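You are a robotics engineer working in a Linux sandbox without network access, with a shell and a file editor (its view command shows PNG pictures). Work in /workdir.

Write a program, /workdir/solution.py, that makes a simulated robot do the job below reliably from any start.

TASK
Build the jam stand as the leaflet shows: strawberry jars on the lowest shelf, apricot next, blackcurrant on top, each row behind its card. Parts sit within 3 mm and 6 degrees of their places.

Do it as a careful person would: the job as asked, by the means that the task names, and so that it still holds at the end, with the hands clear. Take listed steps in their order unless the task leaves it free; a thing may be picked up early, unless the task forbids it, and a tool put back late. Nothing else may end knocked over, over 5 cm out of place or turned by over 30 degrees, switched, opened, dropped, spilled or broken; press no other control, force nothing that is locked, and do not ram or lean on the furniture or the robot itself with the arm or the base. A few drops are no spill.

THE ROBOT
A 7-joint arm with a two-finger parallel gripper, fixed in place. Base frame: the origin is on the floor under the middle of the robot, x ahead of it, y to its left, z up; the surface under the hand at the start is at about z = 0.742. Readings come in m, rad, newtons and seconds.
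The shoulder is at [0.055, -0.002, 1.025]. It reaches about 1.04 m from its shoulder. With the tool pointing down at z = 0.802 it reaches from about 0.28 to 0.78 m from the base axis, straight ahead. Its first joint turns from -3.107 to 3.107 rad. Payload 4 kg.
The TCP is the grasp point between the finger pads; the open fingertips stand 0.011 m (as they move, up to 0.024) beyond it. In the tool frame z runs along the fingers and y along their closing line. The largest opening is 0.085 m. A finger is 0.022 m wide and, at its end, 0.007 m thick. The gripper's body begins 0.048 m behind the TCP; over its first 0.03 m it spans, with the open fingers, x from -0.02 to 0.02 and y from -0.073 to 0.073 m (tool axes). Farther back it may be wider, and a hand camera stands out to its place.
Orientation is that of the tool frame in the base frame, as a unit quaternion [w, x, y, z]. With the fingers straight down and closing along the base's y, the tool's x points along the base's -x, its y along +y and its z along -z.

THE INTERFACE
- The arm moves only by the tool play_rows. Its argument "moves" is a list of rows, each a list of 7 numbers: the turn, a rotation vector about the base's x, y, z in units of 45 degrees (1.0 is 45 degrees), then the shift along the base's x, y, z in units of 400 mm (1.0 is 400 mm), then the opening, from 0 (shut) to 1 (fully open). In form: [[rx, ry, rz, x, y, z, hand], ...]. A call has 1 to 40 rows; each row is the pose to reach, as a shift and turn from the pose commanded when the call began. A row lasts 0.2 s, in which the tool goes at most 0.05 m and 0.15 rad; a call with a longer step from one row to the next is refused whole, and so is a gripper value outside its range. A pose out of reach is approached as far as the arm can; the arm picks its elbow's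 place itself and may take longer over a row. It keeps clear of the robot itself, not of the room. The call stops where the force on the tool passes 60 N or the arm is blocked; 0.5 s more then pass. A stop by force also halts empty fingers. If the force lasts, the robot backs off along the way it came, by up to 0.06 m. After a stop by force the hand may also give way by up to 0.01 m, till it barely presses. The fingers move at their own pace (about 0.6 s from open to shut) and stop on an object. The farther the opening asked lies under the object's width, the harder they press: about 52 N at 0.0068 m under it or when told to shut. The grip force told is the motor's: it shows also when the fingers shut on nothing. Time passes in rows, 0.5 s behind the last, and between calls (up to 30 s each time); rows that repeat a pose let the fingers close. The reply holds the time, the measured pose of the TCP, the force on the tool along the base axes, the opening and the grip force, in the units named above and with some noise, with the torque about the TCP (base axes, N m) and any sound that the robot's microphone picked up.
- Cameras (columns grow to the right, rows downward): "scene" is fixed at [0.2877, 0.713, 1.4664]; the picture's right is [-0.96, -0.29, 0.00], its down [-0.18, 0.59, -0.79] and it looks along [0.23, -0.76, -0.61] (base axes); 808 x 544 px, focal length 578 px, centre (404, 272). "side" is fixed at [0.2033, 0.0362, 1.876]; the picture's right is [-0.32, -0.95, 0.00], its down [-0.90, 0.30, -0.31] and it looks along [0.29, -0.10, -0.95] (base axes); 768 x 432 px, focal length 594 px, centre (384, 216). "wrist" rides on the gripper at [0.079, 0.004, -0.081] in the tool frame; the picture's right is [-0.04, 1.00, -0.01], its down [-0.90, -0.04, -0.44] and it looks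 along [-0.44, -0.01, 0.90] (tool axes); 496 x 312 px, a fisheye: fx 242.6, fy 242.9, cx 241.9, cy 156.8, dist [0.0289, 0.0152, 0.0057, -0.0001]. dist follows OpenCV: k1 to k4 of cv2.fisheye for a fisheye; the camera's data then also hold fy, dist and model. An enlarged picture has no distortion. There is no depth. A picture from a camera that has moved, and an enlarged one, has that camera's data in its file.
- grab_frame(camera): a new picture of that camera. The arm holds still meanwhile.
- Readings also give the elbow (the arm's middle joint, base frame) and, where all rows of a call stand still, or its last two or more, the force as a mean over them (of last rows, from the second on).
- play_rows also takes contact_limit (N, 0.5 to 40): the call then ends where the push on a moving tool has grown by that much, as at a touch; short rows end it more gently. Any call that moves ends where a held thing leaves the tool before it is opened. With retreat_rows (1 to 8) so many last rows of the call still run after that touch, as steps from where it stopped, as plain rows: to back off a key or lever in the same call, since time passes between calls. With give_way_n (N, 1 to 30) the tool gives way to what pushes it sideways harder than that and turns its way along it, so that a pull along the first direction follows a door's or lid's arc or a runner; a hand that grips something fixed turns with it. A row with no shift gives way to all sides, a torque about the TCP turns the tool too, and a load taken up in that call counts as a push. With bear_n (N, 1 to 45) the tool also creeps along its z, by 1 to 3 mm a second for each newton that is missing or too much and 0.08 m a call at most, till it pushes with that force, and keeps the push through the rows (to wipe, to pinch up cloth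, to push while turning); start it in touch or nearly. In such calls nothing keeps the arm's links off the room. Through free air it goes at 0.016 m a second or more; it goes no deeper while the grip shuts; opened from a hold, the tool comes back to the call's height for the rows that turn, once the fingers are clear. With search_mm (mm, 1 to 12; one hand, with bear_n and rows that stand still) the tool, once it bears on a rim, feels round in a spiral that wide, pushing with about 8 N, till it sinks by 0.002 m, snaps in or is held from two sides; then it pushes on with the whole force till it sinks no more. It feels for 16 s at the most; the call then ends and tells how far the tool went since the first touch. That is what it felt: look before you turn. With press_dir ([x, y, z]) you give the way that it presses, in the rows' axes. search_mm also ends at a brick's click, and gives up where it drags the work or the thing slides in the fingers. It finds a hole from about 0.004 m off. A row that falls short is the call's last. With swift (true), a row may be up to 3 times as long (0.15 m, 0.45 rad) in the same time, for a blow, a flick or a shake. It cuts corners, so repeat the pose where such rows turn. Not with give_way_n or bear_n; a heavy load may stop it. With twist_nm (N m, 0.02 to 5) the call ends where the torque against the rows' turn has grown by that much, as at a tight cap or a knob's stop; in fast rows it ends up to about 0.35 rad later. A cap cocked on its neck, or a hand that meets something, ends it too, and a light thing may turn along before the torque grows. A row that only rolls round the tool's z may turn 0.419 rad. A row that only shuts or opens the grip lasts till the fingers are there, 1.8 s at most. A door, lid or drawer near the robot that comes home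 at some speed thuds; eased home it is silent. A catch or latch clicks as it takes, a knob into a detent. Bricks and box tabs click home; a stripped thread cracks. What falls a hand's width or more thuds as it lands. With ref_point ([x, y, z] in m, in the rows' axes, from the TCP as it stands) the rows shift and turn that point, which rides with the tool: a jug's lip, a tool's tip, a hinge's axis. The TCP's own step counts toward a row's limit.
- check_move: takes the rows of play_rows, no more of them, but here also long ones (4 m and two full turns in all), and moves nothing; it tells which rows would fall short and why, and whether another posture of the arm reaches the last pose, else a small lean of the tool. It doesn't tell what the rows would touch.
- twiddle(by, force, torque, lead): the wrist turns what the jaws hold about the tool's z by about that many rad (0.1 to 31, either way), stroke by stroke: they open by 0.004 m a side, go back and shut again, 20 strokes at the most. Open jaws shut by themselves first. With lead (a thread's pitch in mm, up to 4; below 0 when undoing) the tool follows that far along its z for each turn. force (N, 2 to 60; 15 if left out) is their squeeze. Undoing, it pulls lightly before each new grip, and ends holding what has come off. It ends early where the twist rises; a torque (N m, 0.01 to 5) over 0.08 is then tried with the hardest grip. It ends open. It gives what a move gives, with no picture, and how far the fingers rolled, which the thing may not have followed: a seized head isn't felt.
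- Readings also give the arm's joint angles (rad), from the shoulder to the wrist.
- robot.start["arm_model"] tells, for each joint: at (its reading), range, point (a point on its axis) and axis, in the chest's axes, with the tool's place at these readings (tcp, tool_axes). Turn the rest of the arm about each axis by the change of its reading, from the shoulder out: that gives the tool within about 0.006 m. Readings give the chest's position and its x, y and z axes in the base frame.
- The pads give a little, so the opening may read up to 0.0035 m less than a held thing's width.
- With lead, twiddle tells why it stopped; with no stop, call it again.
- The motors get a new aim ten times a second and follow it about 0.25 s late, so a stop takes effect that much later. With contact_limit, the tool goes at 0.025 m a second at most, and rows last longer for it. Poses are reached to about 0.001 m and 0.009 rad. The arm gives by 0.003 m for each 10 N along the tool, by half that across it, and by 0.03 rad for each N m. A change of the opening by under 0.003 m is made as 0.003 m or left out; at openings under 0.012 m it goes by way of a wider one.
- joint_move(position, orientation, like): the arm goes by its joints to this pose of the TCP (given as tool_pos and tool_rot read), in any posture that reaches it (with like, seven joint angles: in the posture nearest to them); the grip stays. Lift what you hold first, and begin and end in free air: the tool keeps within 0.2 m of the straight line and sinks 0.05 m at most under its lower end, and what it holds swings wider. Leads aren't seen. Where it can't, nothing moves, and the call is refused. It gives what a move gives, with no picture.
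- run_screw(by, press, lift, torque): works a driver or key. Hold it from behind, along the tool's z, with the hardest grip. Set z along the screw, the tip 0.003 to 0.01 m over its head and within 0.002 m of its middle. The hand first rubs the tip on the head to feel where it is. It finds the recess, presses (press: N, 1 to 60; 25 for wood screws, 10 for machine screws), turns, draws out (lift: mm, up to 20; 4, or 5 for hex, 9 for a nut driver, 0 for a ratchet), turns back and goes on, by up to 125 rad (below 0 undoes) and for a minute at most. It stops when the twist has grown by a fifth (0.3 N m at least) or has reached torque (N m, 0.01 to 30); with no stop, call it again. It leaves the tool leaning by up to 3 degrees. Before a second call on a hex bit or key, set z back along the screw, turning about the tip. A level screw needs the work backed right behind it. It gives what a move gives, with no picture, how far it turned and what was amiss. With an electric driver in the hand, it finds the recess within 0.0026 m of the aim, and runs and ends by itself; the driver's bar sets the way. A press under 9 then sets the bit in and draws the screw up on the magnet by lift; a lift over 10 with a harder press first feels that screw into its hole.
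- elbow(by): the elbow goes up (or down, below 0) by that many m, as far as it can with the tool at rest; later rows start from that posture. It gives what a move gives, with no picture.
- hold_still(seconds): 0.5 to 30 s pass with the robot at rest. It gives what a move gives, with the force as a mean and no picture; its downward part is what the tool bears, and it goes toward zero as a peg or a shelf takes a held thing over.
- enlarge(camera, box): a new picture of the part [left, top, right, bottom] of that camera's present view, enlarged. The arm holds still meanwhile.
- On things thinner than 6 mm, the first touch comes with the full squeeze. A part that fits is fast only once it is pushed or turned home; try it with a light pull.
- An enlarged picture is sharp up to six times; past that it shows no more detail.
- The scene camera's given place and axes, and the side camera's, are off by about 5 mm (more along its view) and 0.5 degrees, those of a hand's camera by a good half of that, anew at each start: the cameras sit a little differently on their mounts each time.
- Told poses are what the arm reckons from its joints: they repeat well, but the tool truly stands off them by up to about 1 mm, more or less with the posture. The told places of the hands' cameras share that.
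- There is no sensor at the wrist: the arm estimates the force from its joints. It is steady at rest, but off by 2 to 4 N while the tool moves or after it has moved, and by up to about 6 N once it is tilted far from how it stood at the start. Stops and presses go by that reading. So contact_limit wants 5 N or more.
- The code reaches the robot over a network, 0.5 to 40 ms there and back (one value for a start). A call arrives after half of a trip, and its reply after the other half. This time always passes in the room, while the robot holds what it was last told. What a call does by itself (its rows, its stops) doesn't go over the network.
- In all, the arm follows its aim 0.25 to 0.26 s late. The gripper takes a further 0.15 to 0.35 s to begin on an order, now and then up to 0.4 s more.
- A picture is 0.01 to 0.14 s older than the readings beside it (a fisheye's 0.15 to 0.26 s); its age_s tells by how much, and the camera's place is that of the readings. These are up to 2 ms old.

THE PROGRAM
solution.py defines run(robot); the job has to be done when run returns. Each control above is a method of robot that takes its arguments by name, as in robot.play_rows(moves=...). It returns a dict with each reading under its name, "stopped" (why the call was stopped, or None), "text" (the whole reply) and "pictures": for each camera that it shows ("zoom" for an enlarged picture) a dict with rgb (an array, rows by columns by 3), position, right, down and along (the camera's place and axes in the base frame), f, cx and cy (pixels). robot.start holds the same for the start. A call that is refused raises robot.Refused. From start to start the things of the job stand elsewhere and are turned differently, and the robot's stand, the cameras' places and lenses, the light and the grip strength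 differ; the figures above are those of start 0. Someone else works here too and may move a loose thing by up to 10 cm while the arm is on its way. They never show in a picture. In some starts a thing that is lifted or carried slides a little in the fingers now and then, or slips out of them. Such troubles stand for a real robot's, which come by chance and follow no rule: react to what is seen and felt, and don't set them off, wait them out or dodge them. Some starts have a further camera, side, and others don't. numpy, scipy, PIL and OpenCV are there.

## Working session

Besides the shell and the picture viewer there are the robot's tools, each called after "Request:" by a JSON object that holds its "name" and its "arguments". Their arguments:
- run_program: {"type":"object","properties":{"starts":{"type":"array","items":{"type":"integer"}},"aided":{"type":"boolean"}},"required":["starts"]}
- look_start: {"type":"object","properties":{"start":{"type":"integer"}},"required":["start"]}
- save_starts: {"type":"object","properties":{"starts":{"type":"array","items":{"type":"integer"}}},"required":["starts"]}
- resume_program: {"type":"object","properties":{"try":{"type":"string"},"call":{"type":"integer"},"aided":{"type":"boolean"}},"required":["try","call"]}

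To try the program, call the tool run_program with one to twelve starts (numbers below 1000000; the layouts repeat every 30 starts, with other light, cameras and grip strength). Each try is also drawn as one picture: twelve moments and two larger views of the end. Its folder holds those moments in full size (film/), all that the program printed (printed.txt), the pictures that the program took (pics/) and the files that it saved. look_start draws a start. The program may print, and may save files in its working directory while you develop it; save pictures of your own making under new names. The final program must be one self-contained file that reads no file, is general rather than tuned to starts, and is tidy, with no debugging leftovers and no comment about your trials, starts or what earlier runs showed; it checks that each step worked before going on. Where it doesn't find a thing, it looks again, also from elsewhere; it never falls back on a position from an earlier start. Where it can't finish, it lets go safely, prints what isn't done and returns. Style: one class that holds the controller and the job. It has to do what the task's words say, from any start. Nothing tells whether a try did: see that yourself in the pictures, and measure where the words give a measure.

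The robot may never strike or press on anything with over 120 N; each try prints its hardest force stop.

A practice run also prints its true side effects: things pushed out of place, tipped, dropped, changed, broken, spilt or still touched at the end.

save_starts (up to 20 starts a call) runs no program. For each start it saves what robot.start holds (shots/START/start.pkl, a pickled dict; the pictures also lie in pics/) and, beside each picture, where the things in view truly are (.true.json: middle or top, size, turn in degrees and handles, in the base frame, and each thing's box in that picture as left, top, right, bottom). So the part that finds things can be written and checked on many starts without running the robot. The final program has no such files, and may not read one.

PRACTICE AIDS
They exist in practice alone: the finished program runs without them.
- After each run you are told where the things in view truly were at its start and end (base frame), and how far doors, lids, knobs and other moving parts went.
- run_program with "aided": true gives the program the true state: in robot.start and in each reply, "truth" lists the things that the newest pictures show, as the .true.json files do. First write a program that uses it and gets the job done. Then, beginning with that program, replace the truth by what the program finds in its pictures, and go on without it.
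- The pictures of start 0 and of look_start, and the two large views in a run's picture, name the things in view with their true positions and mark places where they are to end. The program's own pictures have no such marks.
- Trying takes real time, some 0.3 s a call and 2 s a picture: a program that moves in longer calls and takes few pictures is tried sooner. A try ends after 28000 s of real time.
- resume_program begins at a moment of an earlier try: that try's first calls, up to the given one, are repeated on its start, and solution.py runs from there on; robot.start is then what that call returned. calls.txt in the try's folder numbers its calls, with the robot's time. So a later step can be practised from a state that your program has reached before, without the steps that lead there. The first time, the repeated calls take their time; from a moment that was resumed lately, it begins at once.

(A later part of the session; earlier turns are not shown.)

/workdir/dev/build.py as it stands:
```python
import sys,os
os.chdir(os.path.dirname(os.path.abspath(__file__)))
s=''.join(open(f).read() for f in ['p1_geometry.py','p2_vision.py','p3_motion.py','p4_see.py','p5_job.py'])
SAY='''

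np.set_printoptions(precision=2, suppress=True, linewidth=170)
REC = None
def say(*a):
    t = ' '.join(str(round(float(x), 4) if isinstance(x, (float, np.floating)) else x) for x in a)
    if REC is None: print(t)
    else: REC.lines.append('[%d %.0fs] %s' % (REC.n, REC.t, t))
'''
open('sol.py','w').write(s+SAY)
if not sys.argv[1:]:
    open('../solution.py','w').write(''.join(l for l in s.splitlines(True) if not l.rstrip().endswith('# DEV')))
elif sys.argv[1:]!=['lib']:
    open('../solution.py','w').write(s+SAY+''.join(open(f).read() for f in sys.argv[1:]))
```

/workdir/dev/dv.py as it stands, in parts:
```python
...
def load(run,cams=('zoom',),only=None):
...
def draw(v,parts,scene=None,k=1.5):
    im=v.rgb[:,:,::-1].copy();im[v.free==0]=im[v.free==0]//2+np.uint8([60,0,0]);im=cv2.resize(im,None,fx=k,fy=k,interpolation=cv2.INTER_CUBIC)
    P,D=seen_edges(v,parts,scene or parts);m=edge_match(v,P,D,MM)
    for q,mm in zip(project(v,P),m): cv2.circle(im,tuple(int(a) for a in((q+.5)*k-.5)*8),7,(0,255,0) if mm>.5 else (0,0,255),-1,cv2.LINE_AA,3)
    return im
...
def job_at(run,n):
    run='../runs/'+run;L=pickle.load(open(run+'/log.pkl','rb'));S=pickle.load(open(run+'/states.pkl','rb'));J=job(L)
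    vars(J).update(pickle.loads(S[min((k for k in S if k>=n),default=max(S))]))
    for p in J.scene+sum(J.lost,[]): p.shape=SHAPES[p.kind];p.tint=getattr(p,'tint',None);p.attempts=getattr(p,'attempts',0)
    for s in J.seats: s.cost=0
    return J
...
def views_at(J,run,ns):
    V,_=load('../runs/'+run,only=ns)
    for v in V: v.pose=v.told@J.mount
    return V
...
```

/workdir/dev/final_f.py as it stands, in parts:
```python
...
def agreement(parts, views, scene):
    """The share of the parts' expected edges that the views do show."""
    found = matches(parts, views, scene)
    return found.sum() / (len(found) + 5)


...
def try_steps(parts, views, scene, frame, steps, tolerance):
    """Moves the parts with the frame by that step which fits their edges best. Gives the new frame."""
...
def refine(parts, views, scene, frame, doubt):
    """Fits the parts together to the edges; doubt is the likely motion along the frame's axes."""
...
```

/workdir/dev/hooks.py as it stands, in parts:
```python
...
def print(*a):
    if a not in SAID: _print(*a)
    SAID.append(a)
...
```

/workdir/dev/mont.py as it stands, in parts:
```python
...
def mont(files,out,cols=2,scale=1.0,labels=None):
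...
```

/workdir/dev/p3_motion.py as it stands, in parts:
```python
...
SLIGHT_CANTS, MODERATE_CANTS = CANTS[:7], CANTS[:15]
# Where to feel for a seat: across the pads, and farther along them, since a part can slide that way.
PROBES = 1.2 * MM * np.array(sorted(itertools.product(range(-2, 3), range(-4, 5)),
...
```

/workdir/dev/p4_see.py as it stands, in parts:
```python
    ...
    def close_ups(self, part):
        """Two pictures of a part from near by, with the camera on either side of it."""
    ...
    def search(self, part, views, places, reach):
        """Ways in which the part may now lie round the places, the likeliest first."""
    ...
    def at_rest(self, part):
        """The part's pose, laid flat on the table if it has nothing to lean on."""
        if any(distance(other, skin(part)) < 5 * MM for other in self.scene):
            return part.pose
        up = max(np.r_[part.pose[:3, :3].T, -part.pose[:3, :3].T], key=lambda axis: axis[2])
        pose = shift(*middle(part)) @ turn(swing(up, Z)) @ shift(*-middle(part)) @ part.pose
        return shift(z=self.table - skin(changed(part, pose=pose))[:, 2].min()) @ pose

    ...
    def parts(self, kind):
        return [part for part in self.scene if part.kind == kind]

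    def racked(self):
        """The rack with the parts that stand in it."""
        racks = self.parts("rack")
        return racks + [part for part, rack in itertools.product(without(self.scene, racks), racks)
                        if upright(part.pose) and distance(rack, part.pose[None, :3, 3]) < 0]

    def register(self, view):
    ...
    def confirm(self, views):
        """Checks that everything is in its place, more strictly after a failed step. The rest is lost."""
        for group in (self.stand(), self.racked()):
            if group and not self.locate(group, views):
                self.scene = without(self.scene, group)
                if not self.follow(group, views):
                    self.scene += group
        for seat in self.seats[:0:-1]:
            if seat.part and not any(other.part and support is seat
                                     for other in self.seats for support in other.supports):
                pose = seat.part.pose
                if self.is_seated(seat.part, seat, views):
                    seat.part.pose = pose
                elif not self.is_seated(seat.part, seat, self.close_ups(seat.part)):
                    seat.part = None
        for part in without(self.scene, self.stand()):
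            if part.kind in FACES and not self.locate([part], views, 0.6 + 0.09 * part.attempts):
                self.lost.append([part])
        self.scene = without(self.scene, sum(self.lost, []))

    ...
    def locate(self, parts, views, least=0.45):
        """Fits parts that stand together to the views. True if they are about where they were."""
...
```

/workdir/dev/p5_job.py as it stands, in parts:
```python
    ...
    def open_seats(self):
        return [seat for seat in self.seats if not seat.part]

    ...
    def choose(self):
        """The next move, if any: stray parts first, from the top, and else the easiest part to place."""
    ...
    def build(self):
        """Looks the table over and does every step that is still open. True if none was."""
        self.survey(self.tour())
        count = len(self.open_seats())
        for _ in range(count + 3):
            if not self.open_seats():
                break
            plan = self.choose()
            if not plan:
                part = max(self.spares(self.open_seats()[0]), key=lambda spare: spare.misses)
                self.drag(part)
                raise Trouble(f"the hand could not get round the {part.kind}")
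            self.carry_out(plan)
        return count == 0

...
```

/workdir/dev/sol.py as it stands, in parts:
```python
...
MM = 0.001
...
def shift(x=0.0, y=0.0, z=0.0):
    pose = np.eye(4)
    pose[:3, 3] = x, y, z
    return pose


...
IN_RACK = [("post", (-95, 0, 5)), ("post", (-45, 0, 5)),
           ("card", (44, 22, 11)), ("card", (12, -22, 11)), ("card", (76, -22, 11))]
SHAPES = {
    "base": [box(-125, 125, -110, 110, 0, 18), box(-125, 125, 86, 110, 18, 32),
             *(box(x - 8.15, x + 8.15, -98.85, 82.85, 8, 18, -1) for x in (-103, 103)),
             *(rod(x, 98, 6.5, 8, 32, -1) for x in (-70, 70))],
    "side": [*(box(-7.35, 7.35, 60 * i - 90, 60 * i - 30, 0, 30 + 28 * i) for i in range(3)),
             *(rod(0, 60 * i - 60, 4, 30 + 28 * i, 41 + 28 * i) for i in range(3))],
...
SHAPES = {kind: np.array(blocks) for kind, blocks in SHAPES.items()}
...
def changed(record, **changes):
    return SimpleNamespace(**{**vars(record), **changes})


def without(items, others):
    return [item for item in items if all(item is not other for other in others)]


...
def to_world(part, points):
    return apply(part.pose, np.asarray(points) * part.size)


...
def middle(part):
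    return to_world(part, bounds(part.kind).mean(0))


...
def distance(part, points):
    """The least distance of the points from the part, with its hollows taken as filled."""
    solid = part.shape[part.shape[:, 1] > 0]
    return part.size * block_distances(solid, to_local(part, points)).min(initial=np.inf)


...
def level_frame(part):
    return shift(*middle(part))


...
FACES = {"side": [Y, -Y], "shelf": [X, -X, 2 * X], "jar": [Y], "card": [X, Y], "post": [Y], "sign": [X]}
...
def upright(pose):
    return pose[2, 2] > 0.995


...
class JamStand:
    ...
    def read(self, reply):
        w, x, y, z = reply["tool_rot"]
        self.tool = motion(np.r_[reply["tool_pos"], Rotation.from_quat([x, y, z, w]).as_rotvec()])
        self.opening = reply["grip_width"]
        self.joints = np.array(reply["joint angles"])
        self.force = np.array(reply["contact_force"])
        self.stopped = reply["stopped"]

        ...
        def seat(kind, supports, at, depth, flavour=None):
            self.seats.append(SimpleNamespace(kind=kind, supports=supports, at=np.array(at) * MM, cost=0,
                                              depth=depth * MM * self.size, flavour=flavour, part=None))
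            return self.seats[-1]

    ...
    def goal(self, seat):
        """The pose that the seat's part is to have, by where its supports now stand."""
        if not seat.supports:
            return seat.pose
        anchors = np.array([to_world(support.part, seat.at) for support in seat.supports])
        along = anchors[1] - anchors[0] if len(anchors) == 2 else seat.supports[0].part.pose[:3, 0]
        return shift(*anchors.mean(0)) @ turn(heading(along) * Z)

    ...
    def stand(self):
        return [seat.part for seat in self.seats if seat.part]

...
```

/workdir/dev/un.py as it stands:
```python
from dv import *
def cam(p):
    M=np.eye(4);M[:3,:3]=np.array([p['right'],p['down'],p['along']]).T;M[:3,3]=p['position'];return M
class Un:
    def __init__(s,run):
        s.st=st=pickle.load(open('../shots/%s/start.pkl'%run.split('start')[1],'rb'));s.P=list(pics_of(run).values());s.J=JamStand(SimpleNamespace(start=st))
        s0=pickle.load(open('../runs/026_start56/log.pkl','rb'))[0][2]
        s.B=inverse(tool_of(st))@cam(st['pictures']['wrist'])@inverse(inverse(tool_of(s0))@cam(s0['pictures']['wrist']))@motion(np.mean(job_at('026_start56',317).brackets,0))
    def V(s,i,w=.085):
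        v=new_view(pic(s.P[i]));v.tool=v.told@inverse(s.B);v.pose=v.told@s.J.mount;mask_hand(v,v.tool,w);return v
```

View /workdir/dev/a.png

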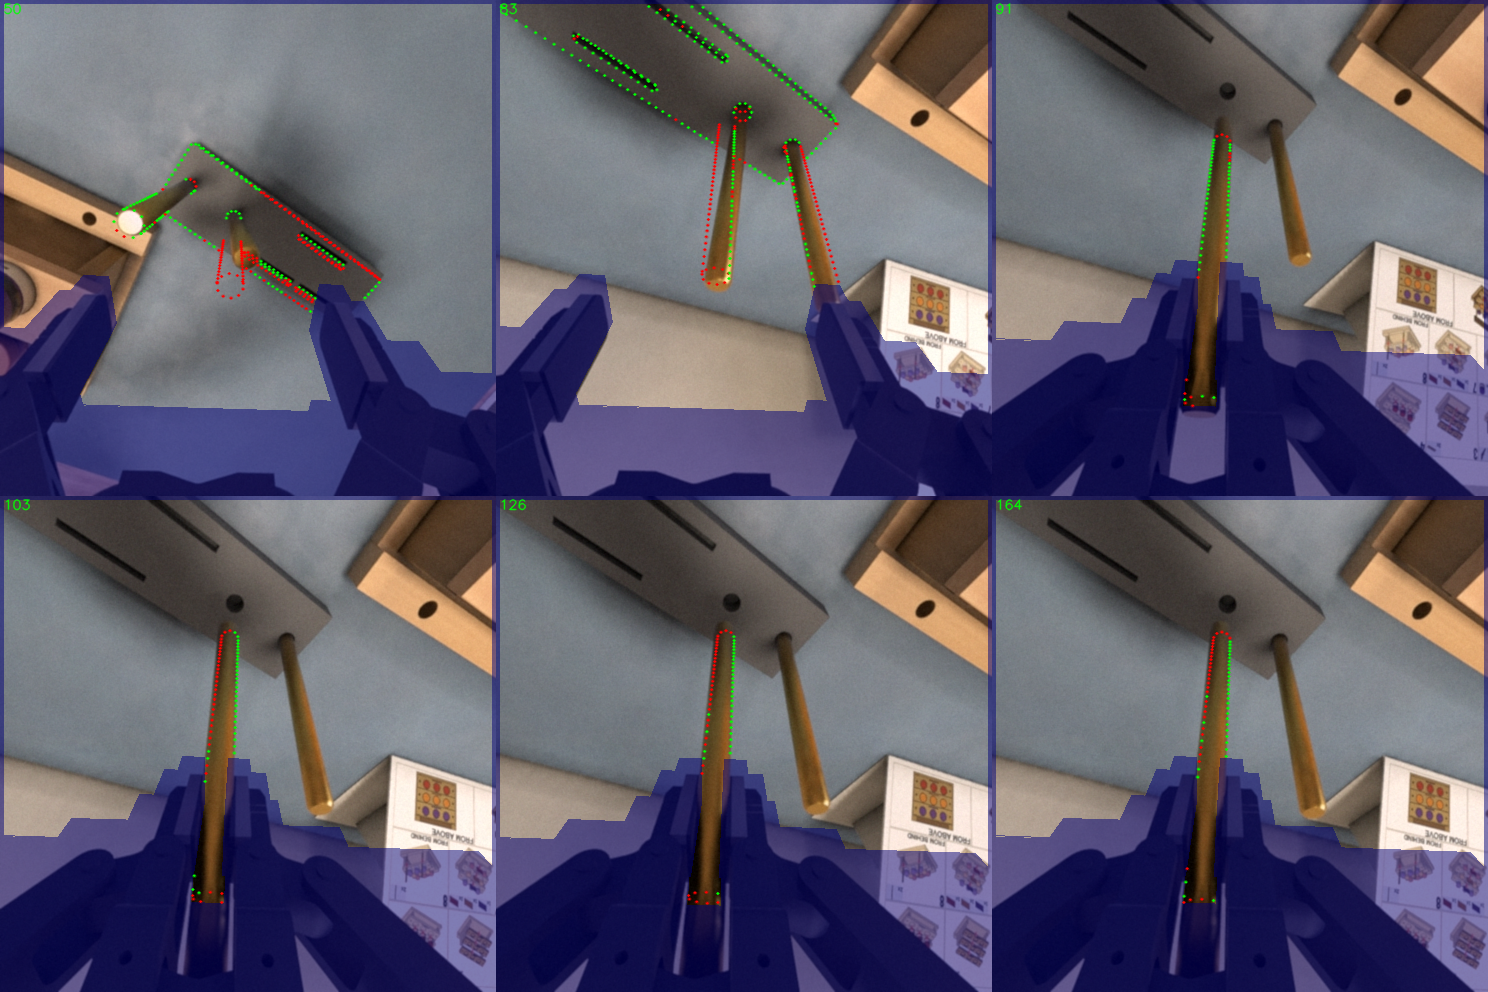

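```bash
cd /workdir/dev; export OMP_NUM_THREADS=1 OPENBLAS_NUM_THREADS=1
python3 - <<'E'
import glob,re,numpy as np
R=[]
for f in sorted(glob.glob('../runs/*/trace.txt')):
    if int(f.split('/')[2][:3])<18: continue
    L=open(f).read().splitlines()
    for i,l in enumerate(L):
        if re.search(r'\] post None seat',l):
            for m in L[i+1:i+5]:
                k=re.search(r'locate post 1 ([\d.]+) \[(.*)\]',m)
                if k:
                    d=np.array(k.group(2).split(),float);R.append((round(float(np.hypot(*d[:2])),1),float(k.group(1)),f.split('/')[2],m.split()[0]));break
print(len(R),np.percentile([r[0] for r in R],[50,90,95]));print(sorted(R)[-14:])
E
python3 - <<'E'
def sub(f,a,b):
    s=open(f).read(); assert s.count(a)==1,(f,a,s.count(a)); open(f,'w').write(s.replace(a,b))
sub('p4_see.py','''        """The part's pose, laid flat on the table if it has nothing to lean on."""
''','''        """The part's pose: a post sinks right into a hole, and what has nothing to lean on lies flat."""
        if part.kind == "post" and upright(part.pose):
            holes = [self.goal(seat) for seat in self.seats if seat.kind == "post"]
            holes += [shift(*to_world(rack, np.array(at) * MM))
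                      for rack in self.parts("rack") for kind, at in IN_RACK if kind == "post"]
            for hole in holes:
                if np.linalg.norm(middle(changed(part, pose=hole)) - middle(part)) < 9 * MM:
                    return hole
''')
sub('p4_see.py','''        for part in without(self.scene, self.stand()):
            if part.kind in FACES''','''        untouched = [part for part in self.racked() if part.kind == "post" and not part.attempts]
        for part in without(self.scene, self.stand() + untouched):
            if part.kind in FACES''')
E
python3 build.py lib; sed -n '/^def track/,/^def /p' p2_vision.py
cat > v179.py <<'E'
from dv import *
run='051_start179'
for n in (50,83):
    J=job_at(run,n);V=views_at(J,run,[n]);rack,=J.parts('rack')
    p=J.parts('post')[1];p.pose=shift(*to_world(rack,np.array([-45,0,0])*MM));p.pose=J.at_rest(p);print(n,middle(p),len(J.racked()))
    J.locate(J.racked(),V,.6);J.locate([p],V,.3)
E
python3 v179.py
```

```text
66 [ 0.9  12.35 16.95]
[(3.8, 0.81, '031_start3', '[545'), (4.7, 0.35, '051_start179', '[510'), (5.0, 0.4, '051_start179', '[637'), (5.7, 0.44, '051_start179', '[83'), (6.9, 0.5, '051_start179', '[390'), (9.6, 0.33, '033_start43', '[611'), (10.7, 0.46, '051_start179', '[432'), (14.0, 0.31, '037_start124', '[220'), (14.5, 0.59, '051_start179', '[50'), (15.3, 0.53, '051_start179', '[696'), (17.5, 0.77, '039_start128', '[44'), (19.9, 0.21, '051_start179', '[476'), (20.5, 0.49, '051_start179', '[553'), (25.8, 0.57, '051_start179', '[340')]
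def track(parts, views, scene, frame, doubt):
    """Fits the parts in the frame's xy plane; a place farther off has to fit clearly better."""
    others, best, fitted = without(scene, parts), -1, parts
    for reach in (0, 6 * MM, 16 * MM):
        copies = [changed(part) for part in parts]
        if reach:
            align(copies, views, others, frame, reach, min(0.3, 1.5 * reach / extent(parts[0])))
        refine(copies, views, others, frame, doubt)
        score = agreement(copies, views, others)
        if score > best + 0.05:
            best, fitted = score, copies
        if best > 0.8:
            break
    return best, [part.pose for part in fitted]


def colours(points, views, scene):
50 [0.641 0.458 0.829] 3
  locate rack 3 0.7 [ 1.921  2.505 30.2  ]
  locate post 1 0.63 [   6.859   12.752 -273.554]
83 [0.642 0.459 0.829] 3
  locate rack 3 0.69 [ 0.748 -0.852 -1.253]
  locate post 1 0.34 [ 3.261  5.687 54.298]
```

```bash
cd /workdir/dev; export OMP_NUM_THREADS=1 OPENBLAS_NUM_THREADS=1; cmp ../solution.py final_f.py && echo same
sed -n '/^def move_parts/,/^def track/p' p2_vision.py | head -150
cat > v179.py <<'E'
from dv import *
run='051_start179';ims=[]
for n,ns in ((27,range(7,28)),(50,[50]),(80,range(55,81)),(83,[83])):
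    J=job_at(run,max(n,30));V=views_at(J,run,list(ns));rack,=J.parts('rack')
    J.locate([rack],V,.3);P=J.parts('post')
    for p,x in zip(P,(-95,-45)):
        p.pose=shift(*to_world(rack,np.array([x,0,5])*MM));o=without(J.scene,[p]);a0=agreement([p],V,o)
        fr=shift(z=8*MM)@p.pose
        try_steps([p],V,o,fr,[np.r_[0,0,0,a,b,0] for a in np.arange(-.1,.101,.01) for b in np.arange(-.1,.101,.01)],1.2*MM)
        refine([p],V,o,fr,[.3*MM,.3*MM,0,.02,.02,0])
        print(n,x,round(a0,2),round(agreement([p],V,o),2),p.pose[:3,2],middle(p))
    if len(V)==1: ims.append(draw(V[0],P,J.scene,k=1.4))
mont(ims,'a.png',2)
E
time python3 v179.py
```

```text
same
def move_parts(parts, move):
    for part in parts:
        part.pose = move @ part.pose


def try_steps(parts, views, scene, frame, steps, tolerance):
    """Moves the parts with the frame by that step which fits their edges best. Gives the new frame."""
    moves = np.array([frame @ motion(step) for step in steps]) @ inverse(frame)
    score = -np.linalg.norm(moves @ frame - frame, axis=(1, 2))
    for view in views:
        points, directions = seen_edges(view, parts, scene)
        stride = len(points) // 120 + 1
        spins = moves[:, :3, :3].swapaxes(1, 2)
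        moved = points[::stride] @ spins + moves[:, None, :3, 3]
        score += stride * edge_match(view, moved, directions[::stride] @ spins, tolerance).sum(1)
    move_parts(parts, moves[score.argmax()])
    return moves[score.argmax()] @ frame


def align(parts, views, scene, frame, reach, spin):
    """Slides and turns the parts together in the frame's xy plane to where their edges fit best."""
    for _ in range(2):
        shifts = np.linspace(-reach, reach, 9)
        steps = itertools.product(shifts, shifts, [0], [0], [0], np.linspace(-spin, spin, 7))
        frame = try_steps(parts, views, scene, frame, steps, reach / 3.5)
        reach, spin = reach / 3, spin / 2.5


def tumble(part, views, scene):
    """Moves and tilts a part in every way to where its edges fit best."""
    chance = np.random.default_rng(0)
    for reach in np.geomspace(10 * MM, 2 * MM, 7):
        steps = chance.normal(size=(400, 6)) * reach * np.repeat([0.5, 0.7 / extent(part)], 3)
        try_steps([part], views, scene, level_frame(part), np.r_[steps, 0 * steps[:1]], reach / 2)
    refine([part], views, scene, level_frame(part), [5 * MM] * 3 + [0.1] * 3)


def edge_offsets(view, points, normals, reach):
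    """Pixels from each point to the edge beside it, and a weight for each."""
    along = np.arange(-reach - 3, reach + 3.1, 0.5)
    lines = project(view, points)[:, None] + along[:, None] * normals[:, None]
    beside = normals[:, None, ::-1] * [1, -1]
    light = cv2.LUT(view.rgb, np.linspace(0, 1, 256, dtype=np.float32) ** 2.2)
    profiles = np.mean([cv2.remap(light, np.float32(lines + k * beside), None, cv2.INTER_CUBIC)
                        for k in (-2, -1, 0, 1, 2)], axis=0)
    slope = np.linalg.norm(ndimage.gaussian_filter1d(profiles, 1.4, axis=1, order=1), axis=2)
    slope *= 230 / (profiles.mean((1, 2))[:, None] + 0.01) ** 0.55
    before, here, after = slope[:, :-2], slope[:, 1:-1], slope[:, 2:]
    peaks = (here > before) & (here >= after) & (here > 3.5) & (abs(along[1:-1]) <= reach)
    score = peaks * np.sqrt(here) * np.exp(-1.4 * (along[1:-1] / reach) ** 2)
    best = np.arange(len(points)), score.argmax(1)
    bend = np.minimum((before - 2 * here + after)[best], -1e-6)
    offsets = along[1:-1][best[1]] + peaks[best] * 0.25 * (before - after)[best] / bend
    return offsets, peaks[best] * np.minimum(here[best] / 12, 1) / (1 + (4 * offsets / reach) ** 2) ** 2


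def edge_equations(view, parts, scene, reach):
    """Weighted rows of gains @ (shift of the point) = offset, with their points."""
    points, directions = seen_edges(view, parts, scene)
    if not len(points):
        return points, points, np.zeros(0)
    normals, gains = edge_normals(view, points, directions)
    offsets, weights = edge_offsets(view, points, normals, reach)
    weights = np.sqrt(weights) / np.hypot(0.7, 0.4 * MM * np.linalg.norm(gains, axis=1))
    return points, gains * weights[:, None], offsets * weights


def motion_gains(frame, points, gains):
    """The gains of points as gains of a small motion of the frame that carries them."""
    return np.c_[gains @ frame[:3, :3], np.cross(points - frame[:3, 3], gains) @ frame[:3, :3]]


def refine(parts, views, scene, frame, doubt):
    """Fits the parts together to the edges; doubt is the likely motion along the frame's axes."""
    stiffness, total = np.diag(1 / (np.square(doubt) + 1e-14)), np.zeros(6)
    for reach in (6, 5, 4, 3, 3):
        matrix, vector = stiffness.copy(), -stiffness @ total
        for view in views:
            points, gains, offsets = edge_equations(view, parts, scene, reach)
            rows = motion_gains(frame, points, gains)
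            matrix += rows.T @ rows
            vector += rows.T @ offsets
        step = np.linalg.solve(matrix, vector)
        move_parts(parts, frame @ motion(step) @ inverse(frame))
        frame, total = frame @ motion(step), total + step


def track(parts, views, scene, frame, doubt):
  locate rack 1 0.8 [ 0.115 -0.01   0.105]
27 -95 0.71 0.68 [0.002 0.005 1.   ] [0.602 0.491 0.829]
27 -45 0.54 0.46 [-0.012 -0.005  1.   ] [0.64  0.457 0.829]
  locate rack 1 0.78 [ 1.876  2.526 30.544]
50 -95 0.75 0.75 [-0.003 -0.     1.   ] [0.602 0.491 0.829]
50 -45 0.05 0.37 [0.042 0.067 0.997] [0.646 0.464 0.828]
  locate rack 1 0.82 [ 1.699  2.666 26.867]
80 -95 0.65 0.62 [-0.005  0.008  1.   ] [0.602 0.492 0.829]
80 -45 0.21 0.84 [0.066 0.057 0.996] [0.647 0.464 0.828]
  locate rack 1 0.86 [ 0.662 -0.788 -0.371]
83 -95 0.77 0.82 [-0.008  0.033  0.999] [0.602 0.494 0.829]
83 -45 0.27 0.79 [0.07  0.063 0.996] [0.648 0.464 0.828]
real	0m5.752s
user	0m4.550s
sys	0m0.366s
```

View /workdir/dev/a.png

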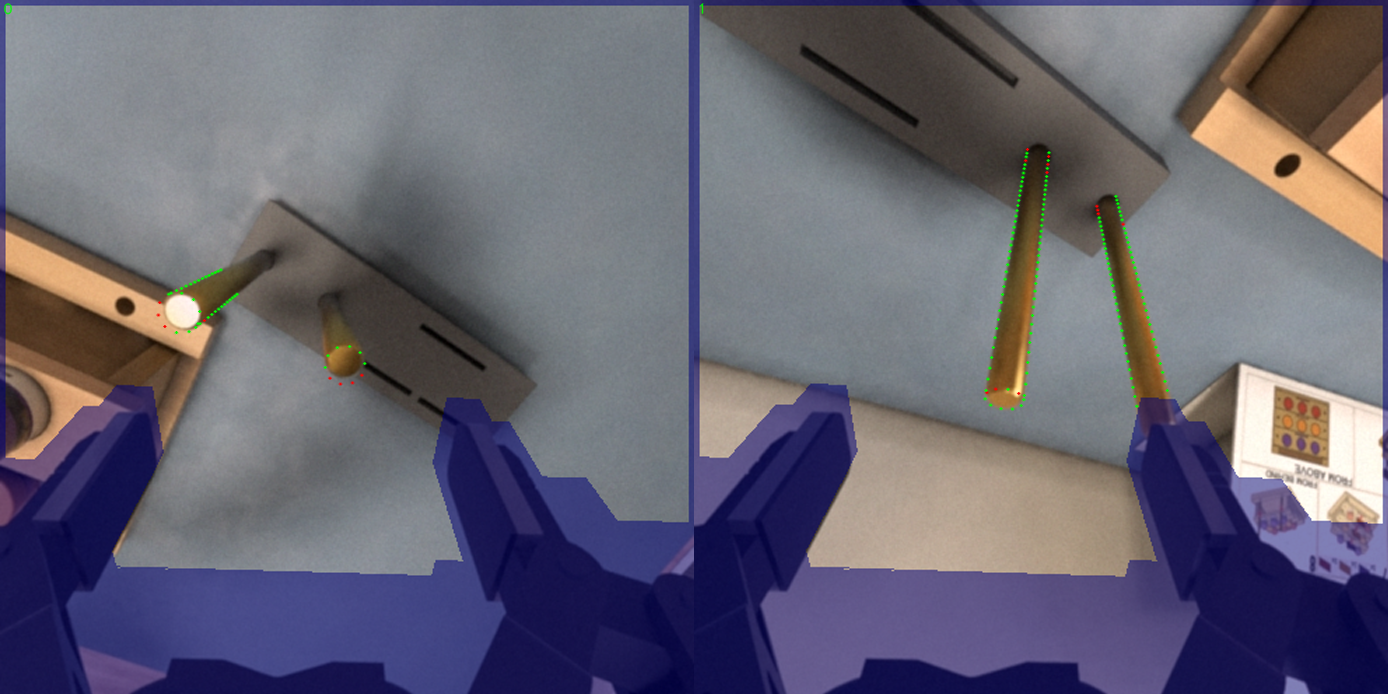

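```bash
cd /workdir/dev; export OMP_NUM_THREADS=1 OPENBLAS_NUM_THREADS=1; cp old8/p4_see.py p4_see.py
python3 - <<'E'
def sub(f,a,b):
    s=open(f).read(); assert s.count(a)==1,(f,a,s.count(a)); open(f,'w').write(s.replace(a,b))
sub('p4_see.py','''        for part in without(self.scene, self.stand()):
            if part.kind in FACES''','''        untouched = [part for part in self.racked() if part.kind == "post" and not part.attempts]
        for part in without(self.scene, self.stand() + untouched):
            if part.kind in FACES''')
sub('p4_see.py','distance(rack, part.pose[None, :3, 3]) < 0]\n','''distance(rack, part.pose[None, :3, 3]) < MM]

    def find_leans(self):
        """Sees from two sides whether the posts in the rack stand straight or lean on their holes' rims."""
        rack, *posts = (part for part in self.racked() if part.kind in ("rack", "post"))
        if not (posts and self.locate(self.racked(), views := self.close_ups(posts[0]))):
            return
        for post in posts:
            hole = min((to_world(rack, np.array(at) * MM) for _, at in IN_RACK),
                       key=lambda place: np.linalg.norm(place - post.pose[:3, 3]))
            guesses, others = [changed(post, pose=shift(*hole)) for _ in range(2)], without(self.scene, [post])
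            try_steps(guesses[1:], views, others, shift(*hole + 8 * MM * Z), POST_LEANS, 1.2 * MM)
            for guess in guesses:
                refine([guess], views, others, level_frame(guess), [0.7 * MM, 0.7 * MM, 0, 0, 0, 0])
            straight, leaning = (agreement([guess], views, others) for guess in guesses)
            say('  lean', straight, leaning, guesses[1].pose[:2, 2] * 1000)  # DEV
            post.pose = guesses[int(leaning > max(straight + 0.15, 0.45))].pose
''')
sub('p3_motion.py','''# Where to feel for a seat:''','''# The rack's holes are so loose that a post may rest at this tilt, in any direction.
POST_LEANS = [0.088 * np.r_[0, 0, 0, np.cos(angle), np.sin(angle), 0] for angle in np.arange(0, 2 * np.pi, 0.08)]
# Where to feel for a seat:''')
sub('p5_job.py','''            plan = self.choose()
''','''            if self.open_seats()[0].kind == "post":
                self.find_leans()
            plan = self.choose()
''')
E
python3 build.py lib; cat few.py
cat > w179.py <<'E'
from un import *
U=Un('049_start179');J=U.J
for a in (74,86):
    vars(J).update(pickle.load(open(f'un_179_78.pkl','rb')))
    for p in J.scene: p.shape=SHAPES[p.kind]
    J.close_ups=lambda p:[U.V(a),U.V(a+1)];J.find_leans()
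E
python3 w179.py; printf '\nJamStand.ROUNDS = 4\n' > four.py; python3 build.py hooks.py res.py four.py
```

```text
JamStand.ROUNDS = 5
  locate rack 5 0.76 [-0.055  0.004  1.776]
  lean 0.7351 0.5414 [-12.125  87.046]
  lean 0.8186 0.4259 [22.729 84.897]
  locate rack 5 0.74 [-0.071 -0.051  1.078]
  lean 0.7453 0.5238 [-12.125  87.046]
  lean 0.8216 0.2309 [-10.799 -87.22 ]
```

Request:
{"name": "resume_program", "arguments": {"try": "049_start179", "call": 491}}

```text
start 179: the program ran to its end; ended at 1660 s after 300 calls; force stops 0; side effects: none; picture: runs/052_start179/film.png
truly, at the start (base frame, m): jam stand base middle [0.396, 0.422, 0.752], turned -32.0 degrees; stepped side middle [0.281, 0.23, 0.786], turned -116.0 degrees; sign post middle [0.602, 0.486, 0.828], turned -37.0 degrees; stepped side middle [0.305, 0.27, 0.786], turned -112.0 degrees; sign post middle [0.635, 0.448, 0.828], turned -43.0 degrees; jar shelf middle [0.09, 0.366, 0.743], turned -33.0 degrees; flavour card middle [0.657, 0.389, 0.761], turned -49.0 degrees; strawberry jam jar middle [0.692, 0.213, 0.756], turned -33.0 degrees; strawberry jam jar middle [0.542, 0.332, 0.756], turned -108.0 degrees; strawberry jam jar middle [0.423, 0.202, 0.756], turned -44.0 degrees; jar shelf middle [0.108, 0.492, 0.743], turned -38.0 degrees; flavour card middle [0.701, 0.339, 0.761], turned 131.0 degrees; apricot jam jar middle [0.552, 0.159, 0.756], turned -44.0 degrees; apricot jam jar middle [0.569, 0.106, 0.756], turned -23.0 degrees; apricot jam jar middle [0.62, 0.154, 0.756], turned -12.0 degrees; jar shelf middle [0.146, 0.585, 0.743], turned -40.0 degrees
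truly, at the end (base frame, m): jam stand base middle [0.396, 0.422, 0.752], turned -32.0 degrees; stepped side middle [0.301, 0.472, 0.795], turned -32.0 degrees; sign post middle [0.51, 0.469, 0.831], turned -32.0 degrees; stepped side middle [0.481, 0.36, 0.795], turned -32.0 degrees; sign post middle [0.388, 0.546, 0.831], turned -16.0 degrees; jar shelf middle [0.424, 0.468, 0.84], turned -32.0 degrees; flavour card middle [0.346, 0.344, 0.793], turned -32.0 degrees; strawberry jam jar middle [0.362, 0.368, 0.801], turned -2.0 degrees; strawberry jam jar middle [0.416, 0.335, 0.801], turned -25.0 degrees; strawberry jam jar middle [0.308, 0.403, 0.801], turned -19.0 degrees; jar shelf middle [0.392, 0.416, 0.811], turned -32.0 degrees; flavour card middle [0.38, 0.396, 0.822], turned 148.0 degrees; apricot jam jar middle [0.449, 0.388, 0.829], turned -20.0 degrees; apricot jam jar middle [0.341, 0.455, 0.829], turned 87.0 degrees; apricot jam jar middle [0.394, 0.421, 0.829], turned 19.0 degrees; jar shelf middle [0.359, 0.363, 0.782], turned -32.0 degrees
Looking again: the card is not in the hand as it should be.
Looking again: the card does not sit right.
The jam stand is built.
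real 1602 cpu 696
```

```bash
cd /workdir/dev; cp final_f.py ../solution.py; r=$(ls -d ../runs/* | tail -1); echo $r; grep -v 'locate \(jar\|shelf\|side\|card\|base\)\|hues\|perch card\|level' $r/trace.txt | cut -c1-170 | head -70
```

```text
../runs/052_start179
[6 1019s]   unwind [ 0.25  0.35  0.1   0.98 -0.03  1.82  0.03]
[27 1047s]   locate rack 4 0.74 [ 1.8   2.74 27.4 ]
[27 1047s]   locate sign 1 0.81 [ 0.19  0.02 -0.97]
[27 1047s] card blackcurrant seat cost 16.02 [31.84  0.   30.81] pitch 1
[32 1087s]   trim [-0.53  0.02 -0.73  0.14  0.03 -0.44] [-0.53  0.02 -0.73]
[35 1091s]   closed 5.1 3.9 [-0.19  0.13 -0.77 -2.07  3.4  -2.77]
[37 1095s]   stop stopped in row 4: the held thing left the tool; the commande [ 281.26  -57.22   36.91  200.79 -141.8  -147.85]
[37 1095s] TROUBLE the card is not in the hand as it should be
[66 1132s]   locate rack 4 0.66 [ 1.59  2.75 25.83]
[66 1132s]   locate sign 1 0.83 [-0.2  -0.35 -0.73]
[66 1132s] search card 8 (np.float64(0.52), 75, [723.0, 381.0, 762.0], [-0.0, 1.0, 0.0]) (np.float64(0.51), 47, [724.0, 381.0, 763.0], [-0.02, 0.99, 0.17])
[72 1172s] search card 2 (np.float64(0.74), 95, [724.0, 381.0, 762.0], [-0.0, 1.0, 0.0]) (np.float64(0.73), 92, [724.0, 381.0, 762.0], [-0.0, 1.0, -0.0])
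[72 1172s] card blackcurrant [0. 0. 1.] cost 42.13 [ 0.    0.   23.62] pitch 50
[77 1216s]   trim [ 0.3  -0.01 -0.08  0.24 -0.27  0.05] [ 0.3  -0.01 -0.08]
[78 1220s]   stop stopped in row 13: the force on the tool changed by as much  [ 0.48  0.57  7.92  0.97 -9.34  2.24]
[78 1220s]   table -4.0951
[81 1222s]   closed 57.6 57.3 [ 0.78 -0.07  0.67  2.51  7.57  1.5 ]
[83 1227s]   stop stopped in row 13: the held thing left the tool; the command [   59.06   108.8     39.35   283.7   1167.53 -1106.04]
[88 1234s]   gauge 0.02 0.02 [-0. -0.  0.  0. -0. -0.]
[90 1236s]   trim [-0.41  0.36  0.36 -0.04 -0.07 -0.05] [-0.43  0.37  0.36]
[91 1239s]   poke (0.0, 0.0) err [ 0.07 -0.23 -7.31 -2.1   0.52 -0.52]
[96 1244s] TROUBLE the card does not sit right
[123 1280s]   locate rack 3 0.82 [-0.42  0.67 -0.17]
[123 1280s]   locate sign 1 0.82 [-0.05  0.17  0.93]
[123 1280s] search card 8 (np.float64(0.75), 172, [767.0, 314.0, 738.0], [0.0, 1.0, -0.0]) (np.float64(0.74), 143, [767.0, 315.0, 738.0], [0.06, 1.0, -0.02])
[129 1320s] search card 2 (np.float64(0.89), 145, [767.0, 315.0, 738.0], [-0.0, 1.0, -0.0]) (np.float64(0.86), 136, [767.0, 315.0, 738.0], [0.0, 1.0, -0.0])
[129 1320s] card blackcurrant [0. 1. 0.] cost 77.34 [ 0.    0.   23.62] pitch 120
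[134 1358s]   trim [-0.27 -0.27  0.13 -0.17 -0.05 -0.13] [-0.27 -0.27  0.13]
[135 1362s]   stop stopped in row 13: the force on the tool changed by as much  [ 0.02 -1.02 10.45 -3.82 -1.76  0.71]
[135 1362s]   table -0.4876
[138 1365s]   closed 57.6 57.3 [ 0.36  0.14 -0.11 -3.48 -4.2   0.31]
[142 1372s]   gauge 0.79 0.88 [-1.36  0.02  2.17 -1.13  6.9   0.18]
[144 1374s]   trim [ 0.53 -0.34 -0.52  0.25 -0.72 -0.06] [ 0.56 -0.35 -0.45]
[146 1376s]   trim [-0.49 -0.16 -0.52  0.17  0.61 -0.22] [-0.44 -0.12 -0.37]
[147 1378s]   stop stopped in row 9: the force on the tool changed by as much a [ 0.8  -0.22  8.79  3.14 -1.34 -2.39]
[147 1378s]   poke (0.0, 0.0) err [-0.79 -0.61  0.78  5.33 -2.38 -0.3 ]
[152 1383s] card blackcurrant [0. 0. 1.] cost 39.91 [ 0.    0.   23.62] pitch 50
[157 1422s]   trim [ 0.27 -0.11 -0.32 -0.22 -0.21  0.11] [ 0.27 -0.11 -0.32]
[158 1424s]   stop stopped in row 10: the force on the tool changed by as much  [ 0.08 -0.72 10.93  2.54  2.37  2.13]
[158 1424s]   table -0.7213
[161 1427s]   closed 57.6 57.3 [ 0.11 -0.14 -0.16  0.1  -3.28  3.11]
[165 1434s]   gauge 0.69 0.75 [-0.77 -0.19  1.76  4.48 15.03 -4.26]
[167 1436s]   trim [ 0.05  0.09  0.28 -0.04  0.08 -0.39] [0.07 0.14 0.28]
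[168 1438s]   stop stopped in row 8: the force on the tool changed by as much a [ 0.64 -0.12  8.84  6.37  0.05 -1.43]
[168 1438s]   poke (0.0, 0.0) err [-0.47  0.47 -1.08 -3.82  5.11 -1.43]
[173 1443s] card blackcurrant seat cost 2.74 [29.78  0.   27.73] pitch 1
[178 1456s]   trim [ 0.31  0.09 -0.22 -0.22  0.4  -0.18] [ 0.31  0.09 -0.22]
[181 1459s]   closed 3.8 3.9 [ 0.34 -0.41  0.53 -1.88  3.53 -1.56]
[185 1467s]   gauge 0.88 0.88 [ 0. -0. -0. -0. -0. -0.]
[187 1470s]   trim [ 0.1  -0.15  0.29 -0.38 -0.06 -0.35] [ 0.08 -0.11  0.3 ]
[188 1473s]   stop stopped in row 12: the force on the tool changed by as much  [ 0.16  0.17 10.46 -2.52  2.17 -3.03]
[188 1473s]   poke (0.0, 0.0) err [ 0.03  0.19  0.47 -3.29  0.5  -3.03]
[199 1489s]   locate rack 3 0.76 [-0.26 -0.06  0.14]
[199 1489s]   lean 0.7633 0.4502 [15.87 86.44]
[199 1489s]   lean 0.7674 0.4214 [ 84.2 -25.2]
[199 1489s] post None seat cost 2.47 [  0.     0.   135.56] pitch 20
[202 1496s]   locate rack 3 0.84 [ 0.13 -0.48 -0.61]
[202 1496s]   locate post 1 0.82 [-0.31 -0.6  -0.  ]
[204 1498s]   trim [-0.6   0.06 -0.29  0.22  0.22  0.09] [-0.6   0.06 -0.29]
[207 1503s]   closed 12.2 12.3 [-0.04  0.13 -0.32  1.93  1.89  0.82]
[210 1506s]   gauge 0.71 0.71 [-0.  0. -0.  0. -0.  0.]
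[213 1512s]   gauge 0.67 0.67 [0. 0. 0. 0. 0. 0.]
[215 1515s]   trim [-0.29 -0.21  0.18  0.06  0.19  0.03] [-0.05 -0.27  0.1 ]
[216 1521s]   stop stopped in row 28: the force on the tool changed by as much  [ 0.38 -0.23  5.97  3.04 -1.09  0.17]
[216 1521s]   poke (0.0, 0.0) err [ 0.26 -0.53 24.63 -0.98 -3.07  0.17]
[218 1527s]   stop stopped in row 24: the force on the tool changed by as much  [-0.07 -0.33  5.97  5.77 -3.92 -0.31]
[218 1527s]   poke (0.0, -1.2) err [ 1.77 -0.52 24.65 -3.72 -5.9  -0.31]
[221 1538s]   stop stopped in row 15: the force on the tool changed by as much  [-0.32  0.47 10.02  1.62 -2.46 -0.08]
[221 1538s]   poke (0.0, 1.2) err [ 0.72 -0.03  0.03 -2.4  -1.7  -0.08]
[226 1544s]   locate post 1 0.74 [-0.6   0.25 -0.  ]
```

```bash
cd /workdir/dev; cat mkres.py | cut -c1-260; sed -n '535,542p' ../runs/051_start179/calls.txt; grep ' lean' ../runs/052_start179/trace.txt
```

```text
# makes res.py: a hook that restores the logged memory of a run at a call
from dv import *
import base64,zlib
run,n=sys.argv[1],int(sys.argv[2]);J=job_at(run,n);st=pickle.load(open(f'../runs/{run}/log.pkl','rb'))[0][2]
S={k:x for k,x in vars(J).items() if k in('table','size','mount','scene','seats','spots','mishap')}
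blob=base64.b64encode(zlib.compress(pickle.dumps((st,S)))).decode()
t=open('res116.py').read().split('"');t[1]=blob;open('res.py','w').write('"'.join(t))
535 1106.1 s play_rows
536 1107.7 s play_rows
537 1108.7 s hold_still
538 1108.7 s enlarge
539 1113.9 s play_rows
540 1115.0 s hold_still
541 1115.0 s enlarge
542 1116.5 s play_rows
[199 1489s]   lean 0.7633 0.4502 [15.87 86.44]
[199 1489s]   lean 0.7674 0.4214 [ 84.2 -25.2]
[232 1554s]   lean 0.7629 0.4082 [15.87 86.44]
```

```bash
cd /workdir/dev; export OMP_NUM_THREADS=1 OPENBLAS_NUM_THREADS=1; sed 's/^S={k/[setattr(p,"attempts",0) for p in J.scene]\nS={k/' mkres.py > mkres2.py; python3 mkres2.py 051_start179 50 && printf '\nJamStand.ROUNDS = 3\n' > four.py && python3 build.py hooks.py res.py four.py
```

```text
(no output)
```

Request:
{"name": "resume_program", "arguments": {"try": "051_start179", "call": 538}}

```text
start 179: the program ran to its end; ended at 1110 s after 1 calls; force stops 0; side effects: none; picture: runs/053_start179/film.png
truly, at the start (base frame, m): jam stand base middle [0.396, 0.422, 0.752], turned -32.0 degrees; stepped side middle [0.281, 0.23, 0.786], turned -116.0 degrees; sign post middle [0.602, 0.486, 0.828], turned -37.0 degrees; stepped side middle [0.305, 0.27, 0.786], turned -112.0 degrees; sign post middle [0.635, 0.448, 0.828], turned -43.0 degrees; jar shelf middle [0.09, 0.366, 0.743], turned -33.0 degrees; flavour card middle [0.657, 0.389, 0.761], turned -49.0 degrees; strawberry jam jar middle [0.692, 0.213, 0.756], turned -33.0 degrees; strawberry jam jar middle [0.542, 0.332, 0.756], turned -108.0 degrees; strawberry jam jar middle [0.423, 0.202, 0.756], turned -44.0 degrees; jar shelf middle [0.108, 0.492, 0.743], turned -38.0 degrees; flavour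 card middle [0.701, 0.339, 0.761], turned 131.0 degrees; apricot jam jar middle [0.552, 0.159, 0.756], turned -44.0 degrees; apricot jam jar middle [0.569, 0.106, 0.756], turned -23.0 degrees; apricot jam jar middle [0.62, 0.154, 0.756], turned -12.0 degrees; jar shelf middle [0.146, 0.585, 0.743], turned -40.0 degrees
truly, at the end (base frame, m): jam stand base middle [0.396, 0.422, 0.752], turned -32.0 degrees; stepped side middle [0.301, 0.472, 0.795], turned -32.0 degrees; sign post middle [0.603, 0.491, 0.828], turned -28.0 degrees; stepped side middle [0.481, 0.36, 0.795], turned -32.0 degrees; sign post middle [0.646, 0.464, 0.828], turned -31.0 degrees; jar shelf middle [0.424, 0.468, 0.84], turned -32.0 degrees; flavour card middle [0.346, 0.344, 0.793], turned -32.0 degrees; strawberry jam jar middle [0.362, 0.368, 0.801], turned -2.0 degrees; strawberry jam jar middle [0.416, 0.335, 0.801], turned -25.0 degrees; strawberry jam jar middle [0.308, 0.403, 0.801], turned -19.0 degrees; jar shelf middle [0.392, 0.416, 0.811], turned -32.0 degrees; flavour card middle [0.38, 0.396, 0.822], turned 148.0 degrees; apricot jam jar middle [0.449, 0.388, 0.829], turned -20.0 degrees; apricot jam jar middle [0.341, 0.455, 0.829], turned 87.0 degrees; apricot jam jar middle [0.394, 0.421, 0.829], turned 19.0 degrees; jar shelf middle [0.359, 0.363, 0.782], turned -32.0 degrees
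lution.py", line 1688, in run
    try: _run(REC)
         ~~~~^^^^^
  File "solution.py", line 1650, in run
    JamStand(robot).run()
    ~~~~~~~~~~~~~~~~~~~^^
  File "solution.py", line 1637, in run
    if self.build():
       ~~~~~~~~~~^^
  File "solution.py", line 1619, in build
    self.survey(self.tour())
                ~~~~~~~~~^^
  File "solution.py", line 959, in tour
    camera = self.robot.start["pictures"]["scene"]
             ~~~~~~~~~~~~~~~~~~~~~~~~~~~~^^^^^^^^^
KeyError: 'scene'

real 1 cpu 1
```

```bash
cd /workdir/dev; cp final_f.py ../solution.py; r=$(ls -d ../runs/* | tail -1); echo $r; grep -v 'locate \(jar\|shelf\|side\|card\|base\|sign\)\|hues\|perch\|level\|trim\|stop stopped in row' $r/trace.txt | cut -c1-150 | head -50
```

```text
../runs/053_start179
```

```bash
cd /workdir/dev; export OMP_NUM_THREADS=1 OPENBLAS_NUM_THREADS=1; sed -i 's|^S={k|st=pickle.load(open("../shots/179/start.pkl","rb"));st["pictures"]={"scene":dict(st["pictures"]["scene"],rgb=None)}\nS={k|' mkres2.py; python3 mkres2.py 051_start179 50 && python3 build.py hooks.py res.py four.py
```

```text
(no output)
```

Request:
{"name": "resume_program", "arguments": {"try": "051_start179", "call": 538}}

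```text
start 179: the program ran to its end; ended at 1345 s after 137 calls; force stops 0; side effects: none; picture: runs/054_start179/film.png
truly, at the start (base frame, m): jam stand base middle [0.396, 0.422, 0.752], turned -32.0 degrees; stepped side middle [0.281, 0.23, 0.786], turned -116.0 degrees; sign post middle [0.602, 0.486, 0.828], turned -37.0 degrees; stepped side middle [0.305, 0.27, 0.786], turned -112.0 degrees; sign post middle [0.635, 0.448, 0.828], turned -43.0 degrees; jar shelf middle [0.09, 0.366, 0.743], turned -33.0 degrees; flavour card middle [0.657, 0.389, 0.761], turned -49.0 degrees; strawberry jam jar middle [0.692, 0.213, 0.756], turned -33.0 degrees; strawberry jam jar middle [0.542, 0.332, 0.756], turned -108.0 degrees; strawberry jam jar middle [0.423, 0.202, 0.756], turned -44.0 degrees; jar shelf middle [0.108, 0.492, 0.743], turned -38.0 degrees; flavour card middle [0.701, 0.339, 0.761], turned 131.0 degrees; apricot jam jar middle [0.552, 0.159, 0.756], turned -44.0 degrees; apricot jam jar middle [0.569, 0.106, 0.756], turned -23.0 degrees; apricot jam jar middle [0.62, 0.154, 0.756], turned -12.0 degrees; jar shelf middle [0.146, 0.585, 0.743], turned -40.0 degrees
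truly, at the end (base frame, m): jam stand base middle [0.396, 0.422, 0.752], turned -32.0 degrees; stepped side middle [0.301, 0.472, 0.795], turned -32.0 degrees; sign post middle [0.51, 0.47, 0.831], turned -30.0 degrees; stepped side middle [0.481, 0.36, 0.795], turned -32.0 degrees; sign post middle [0.388, 0.545, 0.831], turned -18.0 degrees; jar shelf middle [0.424, 0.468, 0.84], turned -32.0 degrees; flavour card middle [0.346, 0.344, 0.793], turned -32.0 degrees; strawberry jam jar middle [0.362, 0.368, 0.801], turned -2.0 degrees; strawberry jam jar middle [0.416, 0.335, 0.801], turned -25.0 degrees; strawberry jam jar middle [0.308, 0.403, 0.801], turned -19.0 degrees; jar shelf middle [0.392, 0.416, 0.811], turned -32.0 degrees; flavour card middle [0.38, 0.396, 0.822], turned 148.0 degrees; apricot jam jar middle [0.449, 0.388, 0.829], turned -20.0 degrees; apricot jam jar middle [0.341, 0.455, 0.829], turned 87.0 degrees; apricot jam jar middle [0.394, 0.421, 0.829], turned 19.0 degrees; jar shelf middle [0.359, 0.363, 0.782], turned -32.0 degrees
The jam stand is built.
real 416 cpu 62
```

```bash
cd /workdir/dev; cp final_f.py ../solution.py; r=$(ls -d ../runs/* | tail -1); echo $r; grep -v 'locate \(jar\|shelf\|side\|card\|base\|sign\)\|hues\|perch\|level\|trim\|stop stopped in row' $r/trace.txt | cut -c1-150 | head -50
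```

```text
../runs/054_start179
[27 1144s]   locate rack 3 0.81 [ 1.72  2.73 26.29]
[33 1174s]   locate rack 3 0.69 [ 0.27 -0.36 -1.14]
[33 1174s]   lean 0.7626 0.4037 [ 8.91 87.43]
[33 1174s]   lean 0.3004 0.7839 [42.26 77.06]
[33 1174s] post None seat cost 4.32 [  0.     0.   135.56] pitch 22
[36 1182s]   locate rack 3 0.84 [ 0.31 -0.45  0.66]
[36 1182s]   locate post 1 0.81 [ -0.32  -0.07 -20.48]
[41 1190s]   closed 12.5 12.3 [ 0.22  0.12  0.68 -0.55 -1.27  0.81]
[44 1193s]   gauge 0.38 0.6 [-0.24  0.02 -0.73  0.04  0.02 -0.02]
[47 1198s]   gauge 0.61 0.61 [ 0.  0.  0.  0.  0. -0.]
[54 1213s]   poke (0.0, 0.0) err [ 0.42 -0.62  0.37 -2.83 -4.07 -3.23]
[59 1219s]   locate post 1 0.78 [-0.35  0.31  0.  ]
[65 1229s]   locate rack 2 0.79 [-0.1   0.42 -0.8 ]
[65 1229s]   lean 0.7538 0.4093 [ 8.91 87.43]
[65 1229s] post None seat cost 2.4 [  0.     0.   135.56] pitch 10
[68 1235s]   locate rack 2 0.73 [-0.28 -0.01  4.6 ]
[68 1235s]   locate post 1 0.77 [-0.62 -0.7   0.  ]
[73 1243s]   closed 12.5 12.3 [-0.6  -0.4  -0.27 -3.58 -0.3   1.4 ]
[76 1246s]   gauge 0.58 0.58 [ 0. -0.  0.  0.  0. -0.]
[79 1249s]   gauge 0.59 0.59 [-0.  0.  0.  0.  0. -0.]
[84 1260s]   poke (0.0, 0.0) err [-0.2  -0.77 24.92  2.78  0.71  1.83]
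[87 1271s]   poke (0.0, -1.2) err [-0.75 -0.33  0.12  1.08  1.38  3.84]
[92 1277s]   locate post 1 0.73 [ 0.75  0.04 -0.  ]
[92 1277s] sign None seat cost 0.7 [ 0.    0.   30.81] pitch 1
[100 1291s]   closed 22.7 22.2 [-0.01 -0.18 -0.52  0.26  1.98 -3.86]
[104 1297s]   gauge 0.89 0.89 [-0.  0. -0. -0. -0.  0.]
[107 1306s]   poke (0.0, 0.0) err [ 0.15 -0.62  0.44  2.47  0.61  1.03]
[137 1345s]   locate rack 1 0.79 [-0.2   0.48 -2.18]
```

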